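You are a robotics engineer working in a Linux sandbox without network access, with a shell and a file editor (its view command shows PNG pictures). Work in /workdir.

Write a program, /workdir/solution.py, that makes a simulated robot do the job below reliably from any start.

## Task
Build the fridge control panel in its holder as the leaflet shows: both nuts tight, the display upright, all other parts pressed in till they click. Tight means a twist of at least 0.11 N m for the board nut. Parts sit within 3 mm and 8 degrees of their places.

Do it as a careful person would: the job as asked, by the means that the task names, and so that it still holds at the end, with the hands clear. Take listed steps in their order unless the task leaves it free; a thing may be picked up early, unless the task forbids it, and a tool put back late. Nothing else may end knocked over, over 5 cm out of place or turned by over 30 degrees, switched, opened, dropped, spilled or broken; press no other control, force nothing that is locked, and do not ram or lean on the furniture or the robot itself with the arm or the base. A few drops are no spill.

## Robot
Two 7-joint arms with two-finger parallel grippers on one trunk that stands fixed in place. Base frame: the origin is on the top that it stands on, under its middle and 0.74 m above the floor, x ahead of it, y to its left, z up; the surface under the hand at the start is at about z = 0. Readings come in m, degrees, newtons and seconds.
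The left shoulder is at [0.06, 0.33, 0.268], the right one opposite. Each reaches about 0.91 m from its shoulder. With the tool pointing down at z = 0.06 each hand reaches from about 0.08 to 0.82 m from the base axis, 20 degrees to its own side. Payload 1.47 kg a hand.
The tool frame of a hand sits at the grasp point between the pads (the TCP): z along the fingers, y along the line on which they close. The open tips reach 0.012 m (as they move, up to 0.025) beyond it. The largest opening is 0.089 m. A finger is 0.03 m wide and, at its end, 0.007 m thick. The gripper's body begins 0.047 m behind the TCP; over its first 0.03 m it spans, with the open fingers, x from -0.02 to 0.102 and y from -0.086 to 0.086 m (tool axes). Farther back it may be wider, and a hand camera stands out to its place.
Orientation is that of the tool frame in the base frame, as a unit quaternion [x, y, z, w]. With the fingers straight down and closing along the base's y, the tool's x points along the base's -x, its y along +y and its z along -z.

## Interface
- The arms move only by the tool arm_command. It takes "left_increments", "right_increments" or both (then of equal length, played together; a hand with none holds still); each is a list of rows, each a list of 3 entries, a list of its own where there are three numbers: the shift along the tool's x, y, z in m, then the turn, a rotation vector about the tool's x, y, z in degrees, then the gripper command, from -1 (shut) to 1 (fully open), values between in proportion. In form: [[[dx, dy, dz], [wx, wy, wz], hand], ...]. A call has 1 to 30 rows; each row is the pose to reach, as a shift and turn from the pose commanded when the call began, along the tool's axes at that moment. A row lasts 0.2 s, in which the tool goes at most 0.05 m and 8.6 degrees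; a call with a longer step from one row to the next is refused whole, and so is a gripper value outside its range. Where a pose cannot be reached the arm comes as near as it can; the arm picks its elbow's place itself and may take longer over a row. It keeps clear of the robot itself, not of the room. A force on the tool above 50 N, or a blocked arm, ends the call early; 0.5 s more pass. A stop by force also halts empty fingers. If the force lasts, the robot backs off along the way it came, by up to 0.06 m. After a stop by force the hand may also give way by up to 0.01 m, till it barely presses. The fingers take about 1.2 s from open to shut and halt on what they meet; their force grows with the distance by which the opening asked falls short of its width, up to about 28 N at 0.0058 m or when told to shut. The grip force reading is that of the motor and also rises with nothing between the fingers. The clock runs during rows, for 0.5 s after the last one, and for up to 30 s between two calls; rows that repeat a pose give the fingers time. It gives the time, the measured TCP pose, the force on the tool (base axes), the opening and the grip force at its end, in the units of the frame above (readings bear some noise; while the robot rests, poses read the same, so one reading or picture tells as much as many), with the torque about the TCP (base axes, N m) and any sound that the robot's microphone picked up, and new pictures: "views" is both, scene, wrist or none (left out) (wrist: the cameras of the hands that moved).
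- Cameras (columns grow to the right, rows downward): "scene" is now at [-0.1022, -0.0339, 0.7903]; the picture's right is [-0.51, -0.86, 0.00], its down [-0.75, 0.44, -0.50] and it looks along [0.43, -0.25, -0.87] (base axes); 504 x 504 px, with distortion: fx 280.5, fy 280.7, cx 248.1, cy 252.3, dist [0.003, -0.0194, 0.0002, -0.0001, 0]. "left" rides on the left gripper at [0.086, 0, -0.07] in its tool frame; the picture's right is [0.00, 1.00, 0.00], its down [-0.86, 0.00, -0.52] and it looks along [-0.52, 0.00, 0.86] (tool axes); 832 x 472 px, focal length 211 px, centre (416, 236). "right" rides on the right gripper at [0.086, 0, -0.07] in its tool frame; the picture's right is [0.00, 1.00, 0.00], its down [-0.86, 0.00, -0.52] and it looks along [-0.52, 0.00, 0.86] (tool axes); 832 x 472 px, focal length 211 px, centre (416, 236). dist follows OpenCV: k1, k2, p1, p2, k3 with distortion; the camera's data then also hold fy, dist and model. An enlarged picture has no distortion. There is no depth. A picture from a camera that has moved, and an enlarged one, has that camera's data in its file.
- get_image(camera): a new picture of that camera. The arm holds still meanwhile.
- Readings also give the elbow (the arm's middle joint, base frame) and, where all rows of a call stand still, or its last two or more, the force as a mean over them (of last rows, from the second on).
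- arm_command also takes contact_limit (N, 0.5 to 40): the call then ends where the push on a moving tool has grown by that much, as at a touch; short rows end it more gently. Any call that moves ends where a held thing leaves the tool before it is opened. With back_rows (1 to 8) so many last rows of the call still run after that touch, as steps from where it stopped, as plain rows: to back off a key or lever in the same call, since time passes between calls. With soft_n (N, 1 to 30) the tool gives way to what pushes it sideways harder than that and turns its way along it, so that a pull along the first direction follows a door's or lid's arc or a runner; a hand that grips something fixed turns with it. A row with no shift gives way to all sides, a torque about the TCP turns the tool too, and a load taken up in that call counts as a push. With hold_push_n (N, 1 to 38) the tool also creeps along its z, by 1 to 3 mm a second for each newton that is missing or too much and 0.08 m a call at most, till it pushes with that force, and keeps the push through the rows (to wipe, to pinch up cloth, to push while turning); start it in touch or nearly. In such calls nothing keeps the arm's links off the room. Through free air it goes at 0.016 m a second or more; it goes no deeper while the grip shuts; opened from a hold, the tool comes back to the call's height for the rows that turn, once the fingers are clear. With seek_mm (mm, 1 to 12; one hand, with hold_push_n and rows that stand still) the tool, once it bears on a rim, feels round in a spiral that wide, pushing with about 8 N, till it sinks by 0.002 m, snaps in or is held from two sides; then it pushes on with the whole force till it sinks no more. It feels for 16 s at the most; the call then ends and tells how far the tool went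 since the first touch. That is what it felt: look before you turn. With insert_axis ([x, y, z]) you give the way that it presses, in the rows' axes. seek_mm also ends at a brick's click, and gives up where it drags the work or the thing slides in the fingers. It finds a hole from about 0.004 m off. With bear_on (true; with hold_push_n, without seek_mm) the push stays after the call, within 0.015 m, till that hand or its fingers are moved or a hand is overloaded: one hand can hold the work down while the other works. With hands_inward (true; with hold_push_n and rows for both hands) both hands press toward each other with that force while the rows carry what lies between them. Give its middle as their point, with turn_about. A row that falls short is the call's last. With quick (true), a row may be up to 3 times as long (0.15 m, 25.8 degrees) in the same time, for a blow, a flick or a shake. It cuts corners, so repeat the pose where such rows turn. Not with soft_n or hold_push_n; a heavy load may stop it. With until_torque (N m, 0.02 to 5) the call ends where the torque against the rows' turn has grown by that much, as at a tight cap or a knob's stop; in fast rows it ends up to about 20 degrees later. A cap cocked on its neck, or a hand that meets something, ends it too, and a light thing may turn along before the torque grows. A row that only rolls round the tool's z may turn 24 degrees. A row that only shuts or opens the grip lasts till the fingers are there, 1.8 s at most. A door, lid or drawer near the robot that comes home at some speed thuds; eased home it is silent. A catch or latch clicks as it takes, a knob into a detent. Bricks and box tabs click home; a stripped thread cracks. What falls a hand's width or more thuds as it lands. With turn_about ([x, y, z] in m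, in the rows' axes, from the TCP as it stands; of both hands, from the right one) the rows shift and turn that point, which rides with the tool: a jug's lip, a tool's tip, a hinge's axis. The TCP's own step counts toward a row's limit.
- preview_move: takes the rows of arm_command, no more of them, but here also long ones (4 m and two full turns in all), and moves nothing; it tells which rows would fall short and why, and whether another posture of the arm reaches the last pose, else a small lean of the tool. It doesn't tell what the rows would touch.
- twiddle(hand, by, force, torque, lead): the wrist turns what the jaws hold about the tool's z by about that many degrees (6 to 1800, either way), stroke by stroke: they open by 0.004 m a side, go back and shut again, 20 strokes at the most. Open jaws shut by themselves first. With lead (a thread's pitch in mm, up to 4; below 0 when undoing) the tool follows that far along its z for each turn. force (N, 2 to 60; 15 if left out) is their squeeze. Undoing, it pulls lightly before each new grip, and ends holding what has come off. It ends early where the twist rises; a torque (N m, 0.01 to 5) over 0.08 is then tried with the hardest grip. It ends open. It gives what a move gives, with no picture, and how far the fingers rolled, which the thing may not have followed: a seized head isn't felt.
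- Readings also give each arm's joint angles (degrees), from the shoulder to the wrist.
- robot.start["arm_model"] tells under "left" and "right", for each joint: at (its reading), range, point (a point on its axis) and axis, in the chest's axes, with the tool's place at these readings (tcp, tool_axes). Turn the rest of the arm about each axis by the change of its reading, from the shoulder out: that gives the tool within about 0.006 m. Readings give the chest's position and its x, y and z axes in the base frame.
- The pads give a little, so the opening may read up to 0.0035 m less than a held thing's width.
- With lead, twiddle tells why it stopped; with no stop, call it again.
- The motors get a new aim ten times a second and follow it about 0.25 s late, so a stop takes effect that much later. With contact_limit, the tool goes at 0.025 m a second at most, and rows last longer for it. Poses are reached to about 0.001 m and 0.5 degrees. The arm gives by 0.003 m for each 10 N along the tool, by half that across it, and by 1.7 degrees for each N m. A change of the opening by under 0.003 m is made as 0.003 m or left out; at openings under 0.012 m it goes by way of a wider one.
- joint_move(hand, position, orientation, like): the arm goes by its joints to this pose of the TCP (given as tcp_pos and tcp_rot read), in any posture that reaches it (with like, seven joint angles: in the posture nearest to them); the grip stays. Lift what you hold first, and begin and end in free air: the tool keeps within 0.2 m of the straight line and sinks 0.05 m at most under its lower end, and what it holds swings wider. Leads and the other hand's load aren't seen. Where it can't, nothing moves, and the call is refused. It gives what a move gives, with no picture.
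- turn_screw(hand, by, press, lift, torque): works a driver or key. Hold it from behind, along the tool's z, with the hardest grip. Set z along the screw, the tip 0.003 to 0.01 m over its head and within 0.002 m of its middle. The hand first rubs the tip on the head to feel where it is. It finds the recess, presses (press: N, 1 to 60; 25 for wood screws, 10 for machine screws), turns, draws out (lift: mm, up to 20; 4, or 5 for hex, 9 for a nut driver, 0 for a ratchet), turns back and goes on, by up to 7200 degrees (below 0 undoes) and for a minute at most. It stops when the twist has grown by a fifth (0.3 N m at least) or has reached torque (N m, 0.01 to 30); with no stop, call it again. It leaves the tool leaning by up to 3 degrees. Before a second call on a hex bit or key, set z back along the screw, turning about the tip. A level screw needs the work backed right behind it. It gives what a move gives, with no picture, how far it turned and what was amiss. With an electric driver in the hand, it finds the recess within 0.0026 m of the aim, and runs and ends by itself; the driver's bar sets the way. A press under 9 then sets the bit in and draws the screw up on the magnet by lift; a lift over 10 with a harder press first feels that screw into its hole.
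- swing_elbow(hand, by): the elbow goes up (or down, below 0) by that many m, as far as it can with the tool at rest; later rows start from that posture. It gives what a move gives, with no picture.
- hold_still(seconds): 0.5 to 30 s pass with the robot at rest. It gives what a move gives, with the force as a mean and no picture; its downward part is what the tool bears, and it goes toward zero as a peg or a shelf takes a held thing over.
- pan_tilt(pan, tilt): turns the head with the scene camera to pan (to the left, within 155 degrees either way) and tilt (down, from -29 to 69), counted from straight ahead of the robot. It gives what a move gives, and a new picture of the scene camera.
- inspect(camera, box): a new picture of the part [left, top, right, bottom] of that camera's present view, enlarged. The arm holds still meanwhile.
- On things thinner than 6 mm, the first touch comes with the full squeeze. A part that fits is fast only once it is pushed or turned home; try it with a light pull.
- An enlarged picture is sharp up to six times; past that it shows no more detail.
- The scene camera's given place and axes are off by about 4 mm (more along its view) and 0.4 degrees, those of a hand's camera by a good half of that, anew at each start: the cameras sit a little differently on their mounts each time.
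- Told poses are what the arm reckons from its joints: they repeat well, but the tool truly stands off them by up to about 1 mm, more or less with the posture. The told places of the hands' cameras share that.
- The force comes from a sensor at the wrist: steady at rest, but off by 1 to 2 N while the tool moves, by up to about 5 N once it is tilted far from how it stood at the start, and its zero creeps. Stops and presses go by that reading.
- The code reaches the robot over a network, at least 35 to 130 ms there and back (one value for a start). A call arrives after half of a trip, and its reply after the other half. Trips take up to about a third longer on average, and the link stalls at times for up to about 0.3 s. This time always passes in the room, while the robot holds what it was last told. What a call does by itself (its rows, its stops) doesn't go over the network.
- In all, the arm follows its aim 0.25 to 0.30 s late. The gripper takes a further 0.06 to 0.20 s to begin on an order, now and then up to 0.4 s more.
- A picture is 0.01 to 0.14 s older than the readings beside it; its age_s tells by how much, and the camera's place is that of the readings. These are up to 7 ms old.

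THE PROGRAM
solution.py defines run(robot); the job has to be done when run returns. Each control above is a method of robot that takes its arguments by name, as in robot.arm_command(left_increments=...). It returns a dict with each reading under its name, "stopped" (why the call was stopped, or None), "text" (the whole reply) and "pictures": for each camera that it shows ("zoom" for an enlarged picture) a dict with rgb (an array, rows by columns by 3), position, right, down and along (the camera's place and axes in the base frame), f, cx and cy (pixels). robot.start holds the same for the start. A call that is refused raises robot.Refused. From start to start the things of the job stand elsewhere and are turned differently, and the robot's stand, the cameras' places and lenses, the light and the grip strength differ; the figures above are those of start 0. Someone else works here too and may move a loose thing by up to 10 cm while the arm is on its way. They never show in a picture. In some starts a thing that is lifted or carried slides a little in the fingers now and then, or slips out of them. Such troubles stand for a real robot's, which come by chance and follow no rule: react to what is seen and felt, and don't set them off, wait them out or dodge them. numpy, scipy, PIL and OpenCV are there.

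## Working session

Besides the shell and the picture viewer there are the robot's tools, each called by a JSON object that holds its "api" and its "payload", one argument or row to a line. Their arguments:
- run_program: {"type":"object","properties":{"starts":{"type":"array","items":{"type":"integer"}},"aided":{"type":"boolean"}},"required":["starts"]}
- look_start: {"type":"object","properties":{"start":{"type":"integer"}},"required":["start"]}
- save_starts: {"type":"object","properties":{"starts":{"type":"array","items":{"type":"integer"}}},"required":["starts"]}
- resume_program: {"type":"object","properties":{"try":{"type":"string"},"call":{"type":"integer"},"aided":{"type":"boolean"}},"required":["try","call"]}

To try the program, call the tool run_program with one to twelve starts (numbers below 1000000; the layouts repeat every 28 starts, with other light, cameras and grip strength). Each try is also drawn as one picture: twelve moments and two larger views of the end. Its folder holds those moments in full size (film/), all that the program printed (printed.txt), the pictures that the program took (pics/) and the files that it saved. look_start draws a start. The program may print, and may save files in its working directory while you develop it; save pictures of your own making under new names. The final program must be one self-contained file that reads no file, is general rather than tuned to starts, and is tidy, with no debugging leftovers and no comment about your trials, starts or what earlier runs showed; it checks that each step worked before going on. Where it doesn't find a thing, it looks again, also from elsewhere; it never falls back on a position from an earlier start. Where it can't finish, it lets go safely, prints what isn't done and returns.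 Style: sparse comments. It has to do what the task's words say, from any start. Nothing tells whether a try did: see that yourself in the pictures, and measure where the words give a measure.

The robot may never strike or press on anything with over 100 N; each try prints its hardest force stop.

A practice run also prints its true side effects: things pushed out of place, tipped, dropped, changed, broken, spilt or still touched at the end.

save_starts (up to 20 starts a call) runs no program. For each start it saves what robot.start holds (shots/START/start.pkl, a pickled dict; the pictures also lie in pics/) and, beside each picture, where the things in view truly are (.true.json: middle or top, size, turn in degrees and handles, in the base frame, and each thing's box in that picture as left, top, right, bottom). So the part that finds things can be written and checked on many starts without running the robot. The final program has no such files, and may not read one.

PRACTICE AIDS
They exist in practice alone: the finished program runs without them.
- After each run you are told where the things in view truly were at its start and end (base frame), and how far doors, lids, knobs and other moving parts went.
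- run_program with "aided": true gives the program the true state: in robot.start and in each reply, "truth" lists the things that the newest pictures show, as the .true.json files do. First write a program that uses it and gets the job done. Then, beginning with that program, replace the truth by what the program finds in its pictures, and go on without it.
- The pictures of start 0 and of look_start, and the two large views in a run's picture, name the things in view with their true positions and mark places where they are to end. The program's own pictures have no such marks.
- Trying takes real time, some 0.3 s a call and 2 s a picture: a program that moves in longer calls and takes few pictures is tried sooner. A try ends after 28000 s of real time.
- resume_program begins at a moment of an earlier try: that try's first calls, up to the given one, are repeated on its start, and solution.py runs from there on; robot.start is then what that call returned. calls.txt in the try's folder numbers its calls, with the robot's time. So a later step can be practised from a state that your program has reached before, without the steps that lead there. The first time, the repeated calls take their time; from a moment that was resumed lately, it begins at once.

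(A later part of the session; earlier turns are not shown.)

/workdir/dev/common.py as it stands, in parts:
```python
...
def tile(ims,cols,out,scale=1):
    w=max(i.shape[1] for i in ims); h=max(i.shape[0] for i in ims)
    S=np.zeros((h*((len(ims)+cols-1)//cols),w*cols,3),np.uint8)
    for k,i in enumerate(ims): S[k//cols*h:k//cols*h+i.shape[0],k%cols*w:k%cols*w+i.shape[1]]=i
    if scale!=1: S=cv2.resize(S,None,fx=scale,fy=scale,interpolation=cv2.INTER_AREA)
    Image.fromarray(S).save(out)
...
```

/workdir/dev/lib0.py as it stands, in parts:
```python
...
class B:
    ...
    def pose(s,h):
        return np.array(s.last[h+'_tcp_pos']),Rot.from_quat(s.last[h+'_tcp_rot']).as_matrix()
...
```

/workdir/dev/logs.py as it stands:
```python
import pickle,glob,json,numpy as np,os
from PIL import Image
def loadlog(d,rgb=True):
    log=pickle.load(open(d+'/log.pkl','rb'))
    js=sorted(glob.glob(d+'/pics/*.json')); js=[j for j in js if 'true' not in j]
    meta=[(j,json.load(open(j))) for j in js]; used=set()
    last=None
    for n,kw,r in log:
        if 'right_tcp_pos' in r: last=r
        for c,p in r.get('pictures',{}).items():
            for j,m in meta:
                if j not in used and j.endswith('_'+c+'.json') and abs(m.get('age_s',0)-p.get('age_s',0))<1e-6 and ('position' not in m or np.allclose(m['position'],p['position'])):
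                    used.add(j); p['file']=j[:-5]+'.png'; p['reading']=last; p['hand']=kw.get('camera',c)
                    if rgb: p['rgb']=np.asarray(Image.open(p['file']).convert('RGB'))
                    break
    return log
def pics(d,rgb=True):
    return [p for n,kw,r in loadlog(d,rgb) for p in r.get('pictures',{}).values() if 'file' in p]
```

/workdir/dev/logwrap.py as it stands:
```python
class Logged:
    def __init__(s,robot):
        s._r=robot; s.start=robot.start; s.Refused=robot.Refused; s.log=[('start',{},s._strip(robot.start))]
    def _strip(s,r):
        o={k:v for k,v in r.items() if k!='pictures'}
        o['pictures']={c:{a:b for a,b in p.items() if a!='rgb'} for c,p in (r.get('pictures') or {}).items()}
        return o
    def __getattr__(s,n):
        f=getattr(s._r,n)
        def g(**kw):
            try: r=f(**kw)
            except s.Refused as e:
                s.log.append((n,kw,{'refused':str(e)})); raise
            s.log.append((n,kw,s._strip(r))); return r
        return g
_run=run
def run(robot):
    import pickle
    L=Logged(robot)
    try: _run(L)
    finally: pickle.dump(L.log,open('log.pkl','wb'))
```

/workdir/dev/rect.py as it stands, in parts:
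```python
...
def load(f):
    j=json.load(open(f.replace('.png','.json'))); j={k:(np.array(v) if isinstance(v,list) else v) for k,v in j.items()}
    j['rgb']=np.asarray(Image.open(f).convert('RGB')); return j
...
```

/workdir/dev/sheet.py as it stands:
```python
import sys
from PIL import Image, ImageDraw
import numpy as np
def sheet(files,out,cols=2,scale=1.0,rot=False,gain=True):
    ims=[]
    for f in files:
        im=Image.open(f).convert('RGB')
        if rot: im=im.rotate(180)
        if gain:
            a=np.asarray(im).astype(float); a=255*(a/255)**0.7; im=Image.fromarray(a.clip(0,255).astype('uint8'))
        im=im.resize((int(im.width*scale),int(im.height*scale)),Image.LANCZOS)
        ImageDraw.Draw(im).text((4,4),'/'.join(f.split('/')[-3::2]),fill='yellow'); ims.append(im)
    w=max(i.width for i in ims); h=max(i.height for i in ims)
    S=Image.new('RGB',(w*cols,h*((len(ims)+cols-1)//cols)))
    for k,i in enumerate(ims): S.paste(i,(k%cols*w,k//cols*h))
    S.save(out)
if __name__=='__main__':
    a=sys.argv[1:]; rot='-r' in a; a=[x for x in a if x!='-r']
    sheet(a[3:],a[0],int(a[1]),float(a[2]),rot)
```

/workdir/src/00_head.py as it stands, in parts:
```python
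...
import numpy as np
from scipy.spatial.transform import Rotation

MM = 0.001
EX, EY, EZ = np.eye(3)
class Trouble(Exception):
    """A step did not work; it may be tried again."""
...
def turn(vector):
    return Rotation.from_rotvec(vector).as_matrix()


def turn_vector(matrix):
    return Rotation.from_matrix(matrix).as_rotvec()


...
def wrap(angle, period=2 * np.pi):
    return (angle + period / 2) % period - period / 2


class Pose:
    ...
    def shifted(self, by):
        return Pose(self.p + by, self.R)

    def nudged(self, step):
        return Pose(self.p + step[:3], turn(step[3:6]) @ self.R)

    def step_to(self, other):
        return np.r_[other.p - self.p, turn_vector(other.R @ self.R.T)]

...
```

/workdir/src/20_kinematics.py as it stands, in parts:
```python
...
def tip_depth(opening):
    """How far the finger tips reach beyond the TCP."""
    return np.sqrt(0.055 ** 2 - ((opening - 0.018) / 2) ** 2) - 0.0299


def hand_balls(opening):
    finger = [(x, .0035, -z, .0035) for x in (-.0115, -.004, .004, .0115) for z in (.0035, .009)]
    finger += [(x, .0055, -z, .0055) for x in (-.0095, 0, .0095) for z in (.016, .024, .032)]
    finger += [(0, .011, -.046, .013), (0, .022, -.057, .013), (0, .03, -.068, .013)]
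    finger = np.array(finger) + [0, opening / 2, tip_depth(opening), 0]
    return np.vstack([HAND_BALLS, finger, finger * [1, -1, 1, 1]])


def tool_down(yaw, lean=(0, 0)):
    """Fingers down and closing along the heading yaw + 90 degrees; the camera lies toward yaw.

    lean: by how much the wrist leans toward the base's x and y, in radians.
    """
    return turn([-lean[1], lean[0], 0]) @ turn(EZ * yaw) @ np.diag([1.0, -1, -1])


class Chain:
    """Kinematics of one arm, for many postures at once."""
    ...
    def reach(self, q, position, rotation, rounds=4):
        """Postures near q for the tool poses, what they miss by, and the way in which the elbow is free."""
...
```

```bash
cd /workdir
cat > src/25_space.py <<'E'


@dataclass
class Block:
    """A box to keep clear of."""
    pose: Pose
    half: np.ndarray

    @staticmethod
    def between(low, high, frame=Pose()):
        return Block(frame @ Pose(np.add(low, high) / 2), np.subtract(high, low) / 2)

    def balls(self):
        radius = max(np.sort(self.half)[1], 0.004)
        counts = np.ceil(self.half / radius).astype(int)
        axes = [np.linspace(-1, 1, n + (n > 1)) * max(h - radius, 0) for h, n in zip(self.half, counts)]
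        centres = self.pose(list(itertools.product(*axes)))
        return np.c_[centres, np.full(len(centres), radius)]


def block_gaps(balls, blocks):
    """For each ball, its gap to the nearest block."""
    flat = balls.reshape(-1, 4)
    low, high = flat[:, :3].min(0), flat[:, :3].max(0)
    gaps = np.full(len(flat), 0.2)
    for block in blocks:
        extent = np.abs(block.pose.R) @ block.half + 0.12
        if (block.pose.p + extent > low).all() and (block.pose.p - extent < high).all():
            beyond = np.abs((flat[:, :3] - block.pose.p) @ block.pose.R) - block.half
            outside = np.maximum(beyond, 0)
            distance = np.sqrt(np.einsum('ij,ij->i', outside, outside))
            inside = distance == 0
            distance[inside] = beyond[inside].max(1)
            gaps = np.minimum(gaps, distance - flat[:, 3])
    return gaps.reshape(balls.shape[:-1])


def ball_gaps(a, b):
    products = a[..., :3] @ np.swapaxes(b[..., :3], -1, -2)
    squares = (a[..., :3] ** 2).sum(-1)[..., None] + (b[..., :3] ** 2).sum(-1)[..., None, :] - 2 * products
    return (np.sqrt(np.maximum(squares, 0)) - a[..., 3:] - b[..., None, :, 3]).min((-1, -2))


class Space:
    """The free space of one arm with a given hand opening and load."""
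    WEIGHTS = np.array([1, 1, 0.8, 0.8, 0.5, 0.5, 0.2])

    def __init__(self, chain, room, things, other, opening, load=None, air=0.0):
        self.chain, self.room, self.things, self.other, self.air = chain, room, things, other, air
        self.hand = hand_balls(opening) if load is None else np.vstack([hand_balls(opening), load])
        self.margin = np.where(np.arange(len(self.hand)) < len(HAND_BALLS), 0.006, 0.001)

    def hand_at(self, position, rotation):
        centres = np.einsum('kij,nj->kni', rotation, self.hand[:, :3]) + position[:, None]
        return np.concatenate([centres, np.broadcast_to(self.hand[:, 3:], (*centres.shape[:2], 1))], 2)

    def hand_clearance(self, position, rotation):
        hand = self.hand_at(position, rotation)
        return (block_gaps(hand, self.room + self.things) - self.margin).min(1) - self.air

    def arm_clearance(self, q):
        arm, hand, link = self.chain.balls(q), self.hand_at(*self.chain.tcp(q)), self.chain.link
        body = hand[:, :len(HAND_BALLS)]
        return np.min([block_gaps(arm[:, link >= 2], self.room).min(1) - 0.014,
                       ball_gaps(np.concatenate([arm, hand[:, ::2]], 1), self.other) - 0.03,
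                       ball_gaps(hand, arm[:, link <= 3]) - 0.004 - self.air,
                       ball_gaps(arm[:, link >= 5], arm[:, link <= 2]) - 0.008,
                       ball_gaps(arm[:, link == 4], arm[:, link <= 1]) - 0.008,
                       ball_gaps(body, arm[:, link == 4]) - 0.008], 0)

    def clearance(self, q):
        return np.minimum(self.arm_clearance(q), self.hand_clearance(*self.chain.tcp(q)))

    def strain(self, q):
        """How awkward postures are: near things, near joint limits, or with the elbow far out."""
        slack = np.minimum(q - self.chain.limits[0], self.chain.limits[1] - q)
        return ((np.maximum(0.03 - self.arm_clearance(q), 0) / 0.02) ** 2
                + (np.maximum(0.3 - slack, 0) ** 2).sum(1) * 6 + 0.1 * np.sin(q[:, 4]) ** 2 + 0.02 * q[:, 2] ** 2)

    def eased(self, q, position, rotation, steps=(0.12,)):
        """Postures for the tool poses near q, with the elbow swung to where it has more room."""
        q, miss, free = self.chain.reach(q, position, rotation)
        for step in steps:
            tries = np.clip(q + np.array([0, step, -step])[:, None, None] * free, *self.chain.limits).reshape(-1, 7)
            tries, miss, free = self.chain.reach(tries, np.tile(position, (3, 1)), np.tile(rotation, (3, 1, 1)), 2)
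            best = (self.strain(tries) + 2000 * miss).reshape(3, -1).argmin(0) * len(q) + np.arange(len(q))
            q, miss, free = tries[best], miss[best], free[best]
        return q, miss < 0.3 * MM

    def postures(self, poses, near):
        """Sound postures for the tool poses, and the index of the pose that each one reaches."""
        if not poses:
            return np.zeros((0, 7)), np.zeros(0, int)
        chain = self.chain
        seeds = [(out, lean, -out, 2.3, roll, pitch, 0)
                 for out, lean in ((0, 0), (-1, 0.4), (1, 0.4), (-1, -0.5), (1, -0.5))
                 for roll, pitch in ((0, 0.7), (2.6, -0.5), (-2.6, -0.5))]
        index = np.repeat(np.arange(len(poses)), len(seeds) + 1)
        position, rotation = np.array([pose.p for pose in poses])[index], np.array([pose.R for pose in poses])[index]
        offset = position - chain.shoulder
        q = np.tile(np.vstack([seeds, near]), (len(poses), 1))
        q[:, 0] += np.arctan2(offset[:, 1], offset[:, 0]) * chain.axes[0, 2]
        q[len(seeds)::len(seeds) + 1] = near
        for rounds in (0, 3, 3):
            q = chain.reach(q, position, rotation, rounds)[0]
            left = chain.tcp(q)[1].transpose(0, 2, 1) @ rotation
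            roll = np.arctan2(left[:, 1, 0] - left[:, 0, 1], left[:, 0, 0] + left[:, 1, 1])
            q[:, 6] = np.clip(wrap(q[:, 6] + roll * np.sign(chain.axes[6] @ chain.tool.R[:, 2])), *chain.limits[:, 6])
        q, miss, _ = chain.reach(q, position, rotation, 6)
        near_enough = miss < 0.01
        if not near_enough.any():
            return np.zeros((0, 7)), np.zeros(0, int)
        q, reached = self.eased(q[near_enough], position[near_enough], rotation[near_enough], (0.3, 0.3, 0.15))
        sound = reached & (self.clearance(q) > 0)
        return q[sound], index[near_enough][sound]

    def distance(self, a, b):
        return np.linalg.norm((a - b) * self.WEIGHTS, axis=-1)

    def passable(self, a, b, least=0.0):
        count = int(self.distance(a, b) / 0.025) + 2
        q = a + np.linspace(0, 1, count + 1)[1:, None] * (b - a)
        return all(self.clearance(part).min() >= least for part in (q[::-6], q))

    def route(self, start, goal, generator):
        """Postures from start to goal with free straight joint moves between them, or None."""
        least = min(0.0, self.clearance(np.array([start, goal])).min() - 0.5 * MM)
        if self.passable(start, goal, least):
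            return [goal]
        nodes = np.array([start, goal])
        blocked, free = {(0, 1)}, set()
        for scatter in (0.1, 0.2, 0.35, 0.5, 0.8):
            share = np.clip(generator.uniform(-0.2, 1.2, (200, 1)), 0, 1)
            fresh = start + share * (goal - start) + generator.normal(0, scatter, (200, 7))
            fresh = np.clip(fresh, *self.chain.limits)
            nodes = np.vstack([nodes, fresh[self.clearance(fresh) > 0.008][:60]])
            lengths = self.distance(nodes[:, None], nodes) + 0.15
            for _ in range(40):
                for i, j in blocked:
                    lengths[i, j] = lengths[j, i] = 0
                before = dijkstra(lengths ** 1.3, indices=1, return_predecessors=True)[1]
                if before[0] < 0:
                    break
                path = [0]
                while path[-1] != 1:
                    path.append(before[path[-1]])
                for edge in zip(path, path[1:]):
                    if edge not in free and not self.passable(*nodes[list(edge)], least if min(edge) < 2 else 0.0):
                        blocked.add(edge)
                        break
                    free.add(edge)
                else:
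                    return list(nodes[path[1:]])
        return None

    def follow(self, start, paths):
        """Postures along equally long lists of tool poses, and whether each list can be followed."""
        q = np.array(np.broadcast_to(start, (len(paths), 7)))
        least = np.minimum(0.0, self.clearance(q) - 0.5 * MM)
        sound, track = np.ones(len(paths), bool), []
        for poses in zip(*paths):
            after, reached = self.eased(q, np.array([pose.p for pose in poses]), np.array([pose.R for pose in poses]))
            sound &= reached & (self.clearance(after) >= least) & (self.distance(q, after) < 0.6)
            q = after
            track.append(q)
        return np.stack(track, 1), sound
E
sed -i 's/^from scipy.spatial.transform import Rotation/from scipy.sparse.csgraph import dijkstra\nfrom scipy.spatial.transform import Rotation/' src/00_head.py
cat > dev/truth.py <<'E'
import json,glob,pickle,numpy as np
def layout(s):
    th=[]
    for f in glob.glob(f'/workdir/shots/{s}/pics/*.true.json')+glob.glob(f'/workdir/dev/truth/{s}.json'):
        for t in json.load(open(f))['things']:
            if not any(u['name']==t['name'] and np.linalg.norm(np.subtract(u['centre'],t['centre']))<.005 for u in th): th.append(t)
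    return th
E
cat > dev/t2.py <<'E'
from common import *
from truth import layout
import time
M=pickle.load(open('dev/model.pkl','rb')); C=Chain(M,'right'); L=Chain(M,'left')
other=L.balls(np.radians([[0,-35,0,127,0,87,0]]))[0]
def world(th):
    g={t['name']:t for t in th}; hy=g['panel back plate']['centre'][1]
    room=[Block.between((-1,-2,-1),(2,2,0)),Block.between((-2,-3,-1),(2,hy-.35,2)),Block.between((-.07,-.04,0),(0.01,.04,.9))]
    lf=g['leaflet']; P=Pose.flat(*lf['centre'][:2],0,np.radians(lf['yaw']+90))@Pose((-.085,0,0),turn(EY*np.radians(27)))
    room.append(Block.between((0,-.21,0),(.05,.21,.297),P))
    things=[]
    for t in th:
        if t['name'] in('leaflet','dishcloth') or not t.get('size'): things.append(None); continue
        b=Block(Pose.flat(*t['centre'],np.radians(t['yaw'])),np.array(t['size'])/2)
        if t['name']=='panel back plate': b=Block.between((-.171,-.039,0),(.171,.039,.024),Pose.flat(*t['centre'][:2],0,-np.pi/2))
        things.append(b)
    return room,things
SZ={'board nut':(.02,.004,0),'relay':(.02,.008,90),'buzzer':(.016,.008,0),'number display':(.024,.008,180),'orange key cap':(.015,.007,0),'blue key cap':(.015,.007,0),'green key cap':(.015,.007,0),'circuit board':(.03,None,180),'panel cover':(.056,.016,180),'fuse':(.006,.0125,180)}
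if __name__=='__main__':
  for s in range(28):
    th=layout(s); room,things=world(th); out=[]; t0=time.time()
    for i,t in enumerate(th):
        if t['name'] not in SZ: continue
        w,z,sym=SZ[t['name']]; c=np.array(t['centre'])
        if z is None: z=c[2]-.013+.003
        sp=Space(C,room,[b for j,b in enumerate(things) if b is not None and j!=i and not (t['name']=='fuse' and th[j]['name']=='fuse rest') and not (t['name']=='circuit board' and th[j]['name']=='board rest')],other,w+.012)
        yaws=np.radians(np.arange(0,360,sym or 30)+(t['yaw'] if sym else 0))
        res=None
        for lean in (0,6,12,18,26,35):
            poses=[]
            for y in yaws:
                for d in (np.radians(np.arange(0,360,45)) if lean else [0]):
                    R=tool_down(y,np.radians(lean)*np.array([np.cos(d),np.sin(d)]))
                    low=.015*abs(R[2,0])+(w/2+.012)*abs(R[2,1])
                    poses.append(Pose(np.r_[c[:2],max(z,low+.0025)]-R[:,2]*tip_depth(w),R))
            ok=sp.hand_clearance(np.array([p.p for p in poses]),np.array([p.R for p in poses]))>0
            q,idx=sp.postures([p for p,o in zip(poses,ok) if o],np.radians([0,-20,0,160,0,40,0]))
            if len(q): res=(lean,(q[:,5]>0).any(),sp.arm_clearance(q).max()); break
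        r=np.hypot(c[0]-.06,c[1]+.33)
        if res is None: out.append(f"{t['name']}({c[0]:.2f},{c[1]:.2f} r{r:.2f}) NONE")
        elif res[0] or not res[1] or res[2]<.008: out.append(f"{t['name']}(r{r:.2f}) lean{res[0]}{'' if res[1] else ' flip'} c{res[2]*1e3:.0f}")
    print(s,sum(t['name'] in SZ for t in th),round(time.time()-t0,1),'; '.join(out))
E
python dev/t2.py
```

```text
0 10 2.0 circuit board(r0.19) lean6 c90; number display(r0.13) lean0 flip c21; blue key cap(r0.09) lean18 flip c1
1 11 0.6 buzzer(r0.35) lean12 c121; orange key cap(r0.20) lean0 flip c56
2 11 0.6 circuit board(r0.18) lean0 flip c68; board nut(r0.31) lean6 c118; green key cap(r0.16) lean0 flip c50
3 9 0.9 board nut(r0.11) lean6 flip c11; board nut(r0.26) lean18 c53; number display(r0.19) lean0 flip c46
4 10 0.6 buzzer(r0.20) lean0 flip c48; blue key cap(r0.20) lean0 c1
5 11 1.5 relay(r0.14) lean0 flip c31; number display(r0.35) lean6 c36; orange key cap(r0.19) lean6 c73
6 11 0.9 circuit board(r0.19) lean6 c96; orange key cap(r0.25) lean0 c6
7 11 0.6 circuit board(r0.11) lean0 flip c1; board nut(r0.15) lean0 flip c31
8 10 0.5 circuit board(r0.18) lean0 flip c62; orange key cap(r0.11) lean0 flip c1Traceback (most recent call last):
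  File "/workdir/dev/t2.py", line 21, in <module>
    th=layout(s); room,things=world(th); out=[]; t0=time.time()
                              ~~~~~^^^^
  File "/workdir/dev/t2.py", line 7, in world
    g={t['name']:t for t in th}; hy=g['panel back plate']['centre'][1]
                                    ~^^^^^^^^^^^^^^^^^^^^
KeyError: 'panel back plate'
```

```bash
cd /workdir; python - <<'E'
import re
s=open('dev/truth.py').read()
s=s.replace("    return th\n","""    g={t['name']:t for t in th}
    if 'panel back plate' not in g:
        d=g['dishcloth']['centre']; th.append(dict(name='panel back plate',centre=[d[0]-.076,d[1]-.389,.026],size=[.326,.062,.027],yaw=-90))
        g['panel back plate']=th[-1]
    if 'leaflet' not in g: th.append(dict(name='leaflet',centre=[.64,g['panel back plate']['centre'][1],.133],size=[.42,.193,.265],yaw=-90))
    return th
""")
open('dev/truth.py','w').write(s)
E
python dev/t2.py | tail -19
```

```text
9 11 0.7 number display(r0.12) lean0 flip c9
10 11 0.7 number display(r0.18) lean0 flip c3; blue key cap(r0.14) lean0 flip c12
11 11 0.7 board nut(r0.18) lean0 flip c22; relay(r0.21) lean0 flip c19; blue key cap(r0.11) lean0 flip c2
12 11 0.7 board nut(r0.16) lean0 flip c5; blue key cap(r0.18) lean0 flip c38
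13 11 1.1 circuit board(r0.17) lean0 flip c58; green key cap(r0.16) lean6 flip c19
14 10 3.0 board nut(0.15,-0.23 r0.14) NONE; orange key cap(r0.15) lean6 flip c24; blue key cap(0.09,-0.26 r0.08) NONE
15 10 0.6 circuit board(r0.17) lean0 flip c56; board nut(r0.16) lean0 flip c32; board nut(r0.37) lean6 c17
16 9 0.5 board nut(r0.12) lean0 flip c5
17 11 0.9 board nut(r0.15) lean0 flip c30; number display(r0.11) lean12 flip c6; orange key cap(r0.22) lean6 c16; green key cap(r0.35) lean12 c21
18 10 0.7 
19 11 0.8 circuit board(r0.18) lean0 flip c66; relay(r0.18) lean6 c78; buzzer(r0.12) lean0 flip c11; blue key cap(0.58,-0.52 r0.55) NONE
20 10 0.7 
21 11 0.7 board nut(r0.23) lean0 c4; number display(r0.16) lean0 flip c30
22 10 0.7 number display(r0.14) lean0 flip c27
23 11 1.1 blue key cap(r0.12) lean0 flip c11; green key cap(r0.11) lean6 flip c17
24 10 1.0 relay(r0.14) lean0 flip c27; orange key cap(r0.14) lean0 flip c24; green key cap(r0.18) lean6 c28
25 11 0.8 circuit board(r0.14) lean0 flip c24
26 10 0.8 circuit board(r0.11) lean6 flip c3
27 10 1.0 board nut(r0.15) lean0 flip c38; orange key cap(r0.28) lean6 c22; blue key cap(r0.20) lean0 c4; green key cap(r0.16) lean6 flip c31
```

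```bash
cd /workdir; cat > src/30_arm.py <<'E'


# ---------------------------------------------------------------- driving an arm

FULL_OPENING = 0.0887


def straight(start, end, step=0.04, angle=0.12):
    """Evenly spaced poses after start, up to end."""
    change = start.step_to(end)
    count = int(max(np.linalg.norm(change[:3]) / step, np.linalg.norm(change[3:]) / angle)) + 1
    return [start.nudged(change * k / count) for k in range(1, count + 1)]


class Link:
    """The robot and its newest readings."""

    def __init__(self, robot):
        self.robot, self.readings = robot, dict(robot.start)

    def call(self, name, **arguments):
        try:
            reply = getattr(self.robot, name)(**arguments)
        except self.robot.Refused as refusal:
            raise Trouble(f'{name} was refused: {refusal}') from None
        self.readings.update(reply)
        return reply


class Arm:
    def __init__(self, link, side):
        self.link, self.side = link, side
        self.chain = Chain(link.robot.start, side)
        self.grip = self.opening
        self.mount, self.tint = np.zeros(6), None

    def reading(self, name):
        return np.array(self.link.readings[f'{self.side}_{name}'])

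    @property
    def tool(self):
        return Pose(self.reading('tcp_pos'), Rotation.from_quat(self.reading('tcp_rot')).as_matrix())

    @property
    def joints(self):
        return np.radians(self.reading('joint angles'))

    @property
    def opening(self):
        return float(self.reading('opening'))

    def balls(self):
        hand = hand_balls(self.opening)
        return np.vstack([self.chain.balls(self.joints[None])[0], np.c_[self.tool(hand[:, :3]), hand[:, 3]]])

    def play(self, poses, **options):
        """Runs through tool poses, which count from the measured pose."""
        back = self.tool.inv()
        command = float(np.clip(2 * self.grip / FULL_OPENING - 1, -1, 1))
        rows = [[step.p.tolist(), np.degrees(turn_vector(step.R)).tolist(), command]
                for step in (back @ pose for pose in poses)]
        return self.link.call('arm_command', **{f'{self.side}_increments': rows}, **options)

    def move(self, pose, step=0.02, **options):
        distance = np.linalg.norm(pose.p - self.tool.p)
        return self.play(straight(self.tool, pose, max(step, distance / 29)), **options)

    def shift(self, by, step=0.02, **options):
        return self.move(self.tool.shifted(by), step, **options)

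    def rest(self, rows=2, **options):
        return self.play([self.tool] * rows, **options)

    def set_grip(self, opening):
        self.grip = opening
        self.rest(3)

    def swing(self, posture):
        """Goes to a posture by the joints."""
        position, rotation = (v[0] for v in self.chain.tcp(posture[None]))
        reply = self.link.call('joint_move', hand=self.side, position=position.tolist(),
                               orientation=Rotation.from_matrix(rotation).as_quat().tolist(),
                               like=np.degrees(posture).tolist())
        if reply['stopped']:
            raise Trouble(f'the {self.side} arm was stopped on its way')
E
cat > dev/build.sh <<'E'
#!/bin/bash
# build.sh [extra dev files...] : solution.py = src + extras
cd /workdir; cat src/*.py "$@" > solution.py; python -m py_compile solution.py
E
chmod +x dev/build.sh
cat > dev/e5.py <<'E'

def run(robot):
    np.set_printoptions(precision=1,suppress=True,linewidth=200)
    link=Link(robot); R=Arm(link,'right'); L=Arm(link,'left'); rng=np.random.default_rng(0)
    L.shift(np.array([0,0,.06])); L.move(Pose((.33,.33,.42),L.tool.R),.04)
    base=[Block.between((-1,-2,-1),(2,2,0.05)),Block.between((-.07,-.04,0),(0.01,.04,.9)),Block.between((.52,-1,0),(1,1,.3)),Block.between((0.1,.08,0),(1,1,.28))]
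    def go(sp,goal):
        path=sp.route(R.joints,goal,rng)
        if path is None: print('no route'); return False
        a=R.joints
        for b in path:
            n=int(sp.distance(a,b)/0.6)+1
            for k in range(1,n+1):
                q=a+(b-a)*k/n
                try: R.swing(q)
                except Trouble as e: print('  ',e,np.degrees(q)); return False
                d=np.degrees(R.joints-q)
                if np.abs(d).max()>2.5: print('   off',d,'at',np.degrees(q),'c',sp.arm_clearance(q[None])*1e3)
                if np.abs(d).max()>10: return go(sp,goal)
            a=b
        return True
    wall=-.68
    for k in range(22):
        room=base+[Block.between((-2,-3,-1),(2,wall,2))]
        sp=Space(R.chain,room,[],L.balls(),R.opening,air=.005)
        for _ in range(50):
            r=rng.uniform(.11,.22) if k%2 else rng.uniform(.22,.4); a=rng.uniform(-.9,1.3)
            p=Pose((.06+r*np.cos(a),-.33+r*np.sin(a),.125),tool_down(rng.uniform(0,6.3),rng.normal(0,.08,2)*(k%3==0)))
            s2=Space(R.chain,base+[Block.between((-2,-3,-1),(2,-.515,2))],[],L.balls(),R.opening,air=.005)
            q,_=s2.postures([p],R.joints)
            if len(q): break
        q=q[np.argmin(s2.strain(q))]
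        print(k,'r',round(r,2),'goal',np.degrees(q),'c',s2.arm_clearance(q[None])*1e3)
        if not go(sp,q): continue
        wall=-.6
        q0=R.joints; pred=R.chain.reach(q0[None],(R.tool.p-[0,0,.045])[None],R.tool.R[None])[0][0]
        rep=R.shift(np.array([0,0,-.045])); print('   down drift',np.degrees(R.joints-pred),[l for l in rep['text'].split('\n') if 'short' in l or 'leant' in l],rep['stopped'] or '')
        R.rest(5); R.shift(np.array([0,0,.045])); print('   back drift',np.degrees(R.joints-q0))
        if k in (3,8): link.call('get_image',camera='right')
E
dev/build.sh dev/e5.py dev/logwrap.py
```

```text
(no output)
```

{"api": "run_program", "payload": {
  "starts": [9],
  "aided": true
}}

```text
start 9: the program ran to its end; ended at 254 s after 167 calls; force stops 0; side effects: none; picture: runs/009_start9/film.png
truly, at the start (base frame, m): circuit board middle [0.173, -0.644, 0.013], turned -15.0 degrees; board nut middle [0.208, -0.21, 0.006], turned -152.0 degrees; board nut middle [0.159, -0.493, 0.006], turned -127.0 degrees; fuse middle [0.393, -0.202, 0.015], turned -72.0 degrees; relay middle [0.443, -0.131, 0.009], turned -63.0 degrees; buzzer middle [0.23, -0.119, 0.009], turned 97.0 degrees; number display middle [0.158, -0.26, 0.009], turned 79.0 degrees; panel cover middle [0.48, -0.365, 0.017], turned -90.0 degrees; orange key cap middle [0.413, -0.279, 0.008], turned 8.0 degrees; blue key cap middle [0.488, -0.589, 0.008], turned 153.0 degrees; green key cap middle [0.418, -0.564, 0.008], turned -154.0 degrees; dishcloth middle [0.391, 0.024, 0.016], its own corners [[0.37, 0.005, 0.001], [0.388, -0.081, 0.009], [0.335, 0.032, 0.035], [0.481, 0.117, 0.001]], 32% lying open; scouring block middle [0.265, 0.146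, 0.039], turned 0.0 degrees; fuse rest middle [0.393, -0.202, 0.007], turned -72.0 degrees; board rest middle [0.22, -0.365, 0.006], turned -90.0 degrees; mist bottle middle [0.265, 0.217, 0.056], turned -90.0 degrees
truly, at the end (base frame, m): circuit board middle [0.173, -0.644, 0.013], turned -15.0 degrees; board nut middle [0.208, -0.21, 0.006], turned -152.0 degrees; fuse middle [0.393, -0.202, 0.015], turned -72.0 degrees; relay middle [0.443, -0.131, 0.009], turned -63.0 degrees; buzzer middle [0.23, -0.119, 0.009], turned 97.0 degrees; number display middle [0.158, -0.26, 0.009], turned 79.0 degrees; panel cover middle [0.48, -0.365, 0.017], turned -90.0 degrees; orange key cap middle [0.413, -0.279, 0.008], turned 8.0 degrees; blue key cap middle [0.488, -0.589, 0.008], turned 153.0 degrees; green key cap middle [0.418, -0.564, 0.008], turned -154.0 degrees; board rest middle [0.22, -0.365, 0.006], turned -90.0 degrees; fuse rest middle [0.393, -0.202, 0.007], turned -72.0 degrees; panel back plate middle [0.315, -0.365, 0.026], turned -90.0 degrees; dishcloth middle [0.391, 0.024, 0.016], its own corners [[0.37, 0.005, 0.001], [0.388, -0.081, 0.009], [0.335, 0.032, 0.035], [0.481, 0.117, 0.001]], 32% lying open; scouring block middle [0.265, 0.146, 0.039], turned 0.0 degrees; handle divider middle [0.41, 0.455, 0.069], turned -90.0 degrees
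n drift [-0.   0.   0.  -0.1 -0.3 -0.1  0.3] [] 
   back drift [ 0.2 -0.6  0.   0.1 -0.1 -0.2  0.2]
12 r 0.32 goal [  70.9  -14.5   -6.7  149.2    3.9   52.5 -155.4] c [51.4]
   down drift [-0.3 -0.   0.2 -0.1  0.   0.2 -0.2] [] 
   back drift [-0.5 -0.1  0.5 -0.1  0.1  0.  -0.2]
13 r 0.21 goal [  -9.1  -20.2   48.7  149.1 -159.1  -46.5  -69. ] c [28.6]
   down drift [-0.1  0.9  0.3 -0.3 -0.9 -0.1  1.1] [] 
   back drift [ 0.   0.3  0.3 -0.3 -0.2 -0.3  0.5]
14 r 0.29 goal [  11.9  -27.8   -0.   161.4   -0.    46.4 -132.9] c [33.7]
   down drift [ 0.2  0.1 -0.3 -0.1 -0.3  0.1  0.1] [] 
   back drift [ 0.4  0.  -0.3 -0.3 -0.6  0.3  0.6]
15 r 0.19 goal [ -34.4  -21.9   37.6  152.6 -164.2  -45.4 -103.4] c [26.9]
   off [-4.8 -1.9  3.   0.4  3.  -0.6 -4.2] at [ -34.4  -21.9   37.6  152.6 -164.2  -45.4 -103.4] c [26.9]
   down drift [ 0.2  0.7 -0.2 -0.2 -0.9  0.1  0.8] [] 
   back drift [ 0.7  0.3 -0.3  0.  -0.5  0.1  0.8]
16 r 0.38 goal [ 31.6  -8.3  -0.  144.5  -0.   43.8  12.5] c [137.]
   off [-4.1 -0.1  4.1  0.2  1.7 -0.4 -1.1] at [ 20.8  -8.8  10.8 149.7 -16.8  21.   -3.7] c [122.7]
   down drift [-0.3  0.2  0.1 -0.4  0.5  0.4 -0.6] [] 
   back drift [-0.5  0.3  0.3 -0.3  0.4  0.2 -0.5]
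17 r 0.21 goal [126.3 -21.9 -52.4 149.  156.3 -47.3 -45.8] c [32.7]
   off [-4.1  0.   4.  -0.1  1.6  0.4 -1.2] at [ 50.4 -10.9 -10.5 145.3  31.5  25.7   0.4] c [134.9]
   off [ 1.2 -0.6 -1.2  0.7 -3.1 -0.5  2.9] at [ 88.3 -16.4 -31.4 147.2  93.9 -10.8 -22.7] c [129.9]
   down drift [ 0.   0.1 -0.4 -0.1  0.4 -0.1 -0.8] [] 
   back drift [-0.3  0.1 -0.1 -0.1  0.3  0.  -0.6]
18 r 0.27 goal [ 20.4 -31.9  11.8 163.6  23.3  51.5  30.4] c [31.9]
   off [-0.9  0.1  1.   0.9 -4.2  0.3  4.4] at [ 83.2 -25.8 -26.2 154.9 103.3  -7.6 -15.6] c [106.5]
   down drift [-0.   0.2 -0.  -0.1 -0.2  0.1  0. ] [] 
   back drift [-0.1  0.1  0.1  0.   0.1 -0.1  0. ]
19 r 0.15 goal [ -45.   -24.8   15.7  158.4 -170.9  -45.9   50.5] c [19.2]
   down drift [-0.4  0.3  0.8 -0.2 -0.4  0.1  0.7] [] 
   back drift [-0.5 -0.2  0.8  0.   0.  -0.1  0.3]
20 r 0.25 goal [  1.6 -38.7  -0.  168.1  -0.   50.5 135.8] c [46.8]
   off [-2.8 -0.   2.1  0.1  2.1 -1.  -2.5] at [ -35.   -28.6   12.8  160.9 -127.4  -21.9   70.7] c [65.1]
   down drift [-0.3  0.1  0.4 -0.1  0.2  0.1 -0.3] [] 
   back drift [-0.6  0.   0.6  0.   0.5 -0.1 -0.6]
21 r 0.18 goal [   8.7  -18.7   37.2  151.8 -163.   -48.   -79. ] c [28.1]
   down drift [ 0.2  0.2 -0.3 -0.1 -0.3 -0.1  0.4] [] 
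   back drift [ 0.  -0.1  0.1  0.   0.   0.   0.2]
```

```bash
cd /workdir; grep -v drift runs/009_start9/printed.txt | head -40 | cut -c1-170; grep -c "leant" runs/009_start9/printed.txt; grep "drift" runs/009_start9/printed.txt | grep -v "\[\] $" | grep down; ls runs/009_start9 runs/009_start9/pics; python - <<'E'
import pickle
log=pickle.load(open('/workdir/runs/009_start9/log.pkl','rb'))
print([l for n,k,r in log for l in r.get('text','').split('\n') if 'leant' in l or 'hardest' in l][:5])
E
python dev/sheet.py pics/a.png 2 1 runs/009_start9/pics/*_right.png
```

```text
0 r 0.38 goal [ 30.1 -10.4  -6.8 148.3   4.7  36.9 116.4] c [50.1]
   off [-2.6  0.1  2.6 -0.2  0.5  0.4 -0.3] at [ 30.1 -10.4  -6.8 148.3   4.7  36.9 116.4] c [127.]
1 r 0.15 goal [  35.3  -28.3   27.2  159.3 -162.9  -47.6 -126.1] c [7.9]
   off [ 2.  -0.  -1.9  0.4  2.   0.5 -2.6] at [ 32.4 -18.7  11.  159.1 -85.5  -6.3  -1.8] c [95.8]
   joint_move was refused: it found no way there; nothing moved [  35.3  -28.3   27.2  159.3 -162.9  -47.6 -126.1]
2 r 0.26 goal [ 22.  -35.4  19.  165.   14.3  49.8 -38.2] c [33.3]
3 r 0.19 goal [121.7 -21.5 -52.6 149.4 161.  -48.5 155.5] c [29.5]
   off [-3.2  0.9  2.  -0.5  2.9  1.1 -3.3] at [101.9 -24.3 -38.5 152.5 131.5 -28.9 116.9] c [96.7]
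   off [-4.9  2.   3.6 -0.2  2.5  0.7 -3.5] at [121.7 -21.5 -52.6 149.4 161.  -48.5 155.5] c [65.]
4 r 0.35 goal [ 18.9 -13.6  -0.  149.8  -0.   43.8  10. ] c [48.7]
   off [-2.9  1.1  1.3 -0.7  3.1  0.8 -4.3] at [ 95.3 -21.6 -44.6 149.5 141.  -34.5 127.7] c [119.8]
5 r 0.15 goal [  10.4  -27.9   22.9  159.8 -165.6  -47.2  -88.3] c [13.8]
   off [-0.1 -0.2 -0.6  0.7  2.7 -0.2 -3.3] at [  11.7  -27.5   19.7  157.8 -120.   -10.7  -51.7] c [78.3]
6 r 0.38 goal [ 35.4 -11.4  -6.8 148.8   5.   38.5  31.6] c [50.2]
7 r 0.22 goal [ -69.7  -20.9   55.   147.7 -156.5  -47.2   88.6] c [29.2]
8 r 0.25 goal [  25.3  -46.7   41.5  165.4   34.6   58.3 -130.2] c [29.5]
   off [-0.3 -0.3  0.3  0.6  2.7 -0.3 -2.5] at [-32.5 -31.6  50.1 154.8 -79.6  -5.1   0.4] c [58.2]
9 r 0.19 goal [  12.4  -25.7   13.5  159.6 -155.5  -41.5  -83.6] c [34.1]
10 r 0.33 goal [  55.1  -18.7   -0.   154.3   -0.    44.4 -132.6] c [43.6]
11 r 0.14 goal [  25.2  -27.8   14.   160.8 -171.   -46.7 -139.3] c [17.7]
12 r 0.32 goal [  70.9  -14.5   -6.7  149.2    3.9   52.5 -155.4] c [51.4]
13 r 0.21 goal [  -9.1  -20.2   48.7  149.1 -159.1  -46.5  -69. ] c [28.6]
14 r 0.29 goal [  11.9  -27.8   -0.   161.4   -0.    46.4 -132.9] c [33.7]
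15 r 0.19 goal [ -34.4  -21.9   37.6  152.6 -164.2  -45.4 -103.4] c [26.9]
   off [-4.8 -1.9  3.   0.4  3.  -0.6 -4.2] at [ -34.4  -21.9   37.6  152.6 -164.2  -45.4 -103.4] c [26.9]
16 r 0.38 goal [ 31.6  -8.3  -0.  144.5  -0.   43.8  12.5] c [137.]
   off [-4.1 -0.1  4.1  0.2  1.7 -0.4 -1.1] at [ 20.8  -8.8  10.8 149.7 -16.8  21.   -3.7] c [122.7]
17 r 0.21 goal [126.3 -21.9 -52.4 149.  156.3 -47.3 -45.8] c [32.7]
   off [-4.1  0.   4.  -0.1  1.6  0.4 -1.2] at [ 50.4 -10.9 -10.5 145.3  31.5  25.7   0.4] c [134.9]
   off [ 1.2 -0.6 -1.2  0.7 -3.1 -0.5  2.9] at [ 88.3 -16.4 -31.4 147.2  93.9 -10.8 -22.7] c [129.9]
18 r 0.27 goal [ 20.4 -31.9  11.8 163.6  23.3  51.5  30.4] c [31.9]
   off [-0.9  0.1  1.   0.9 -4.2  0.3  4.4] at [ 83.2 -25.8 -26.2 154.9 103.3  -7.6 -15.6] c [106.5]
19 r 0.15 goal [ -45.   -24.8   15.7  158.4 -170.9  -45.9   50.5] c [19.2]
20 r 0.25 goal [  1.6 -38.7  -0.  168.1  -0.   50.5 135.8] c [46.8]
   off [-2.8 -0.   2.1  0.1  2.1 -1.  -2.5] at [ -35.   -28.6   12.8  160.9 -127.4  -21.9   70.7] c [65.1]
21 r 0.18 goal [   8.7  -18.7   37.2  151.8 -163.   -48.   -79. ] c [28.1]
0
runs/009_start9:
calls.txt
film
film.png
log.pkl
pics
printed.txt
solution.py

runs/009_start9/pics:
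000_left.json
000_left.png
000_right.json
000_right.png
000_scene.json
000_scene.png
036_right.json
036_right.png
090_right.json
090_right.png
[]
```

```bash
cd /workdir
cat > dev/t1.py <<'E'
from common import *
M=pickle.load(open('dev/model.pkl','rb')); C=Chain(M,'right')
for q in ([35.3,-28.3,27.2,159.3,-162.9,-47.6,-126.1],[26.4,-48.8,23.8,181.1,24.5,48.1,118.6],[25.2,-27.8,14,160.8,-171,-46.7,-139.3],[10.4,-27.9,22.9,159.8,-165.6,-47.2,-88.3],[-45,-24.8,15.7,158.4,-170.9,-45.9,50.5]):
    q=np.radians([q]); sp=Space(C,[],[],None,.0887); a=C.balls(q)[0]; h=sp.hand_at(*C.tcp(q))[0]
    al=np.vstack([a,h]); lk=np.r_[C.link,[8]*len(h)]
    D=np.linalg.norm(al[:,None,:3]-al[:,:3],axis=2)-al[:,3]-al[:,None,3]
    print([(i,j,round(D[lk==i][:,lk==j].min()*1e3)) for i in range(5) for j in (4,5,6,8) if j-i>2 and D[lk==i][:,lk==j].min()<.06])
E
python dev/t1.py; python dev/sheet.py pics/a.png 2 1 runs/009_start9/pics/0[39]*_right.png shots/20/pics/000_scene.png shots/24/pics/000_scene.png shots/6/pics/000_right.png shots/13/pics/000_right.png
```

```text
[(0, 8, 26), (1, 6, 50), (1, 8, 17), (2, 6, 42), (2, 8, 18)]
[(1, 5, 19), (1, 6, 24), (2, 5, 31), (2, 6, 33)]
[(0, 8, 34), (1, 6, 51), (1, 8, 27), (2, 6, 59), (2, 8, 28)]
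[(0, 8, 31), (1, 6, 50), (1, 8, 23), (2, 6, 47), (2, 8, 23)]
[(0, 8, 37), (1, 8, 29), (2, 8, 28)]
```

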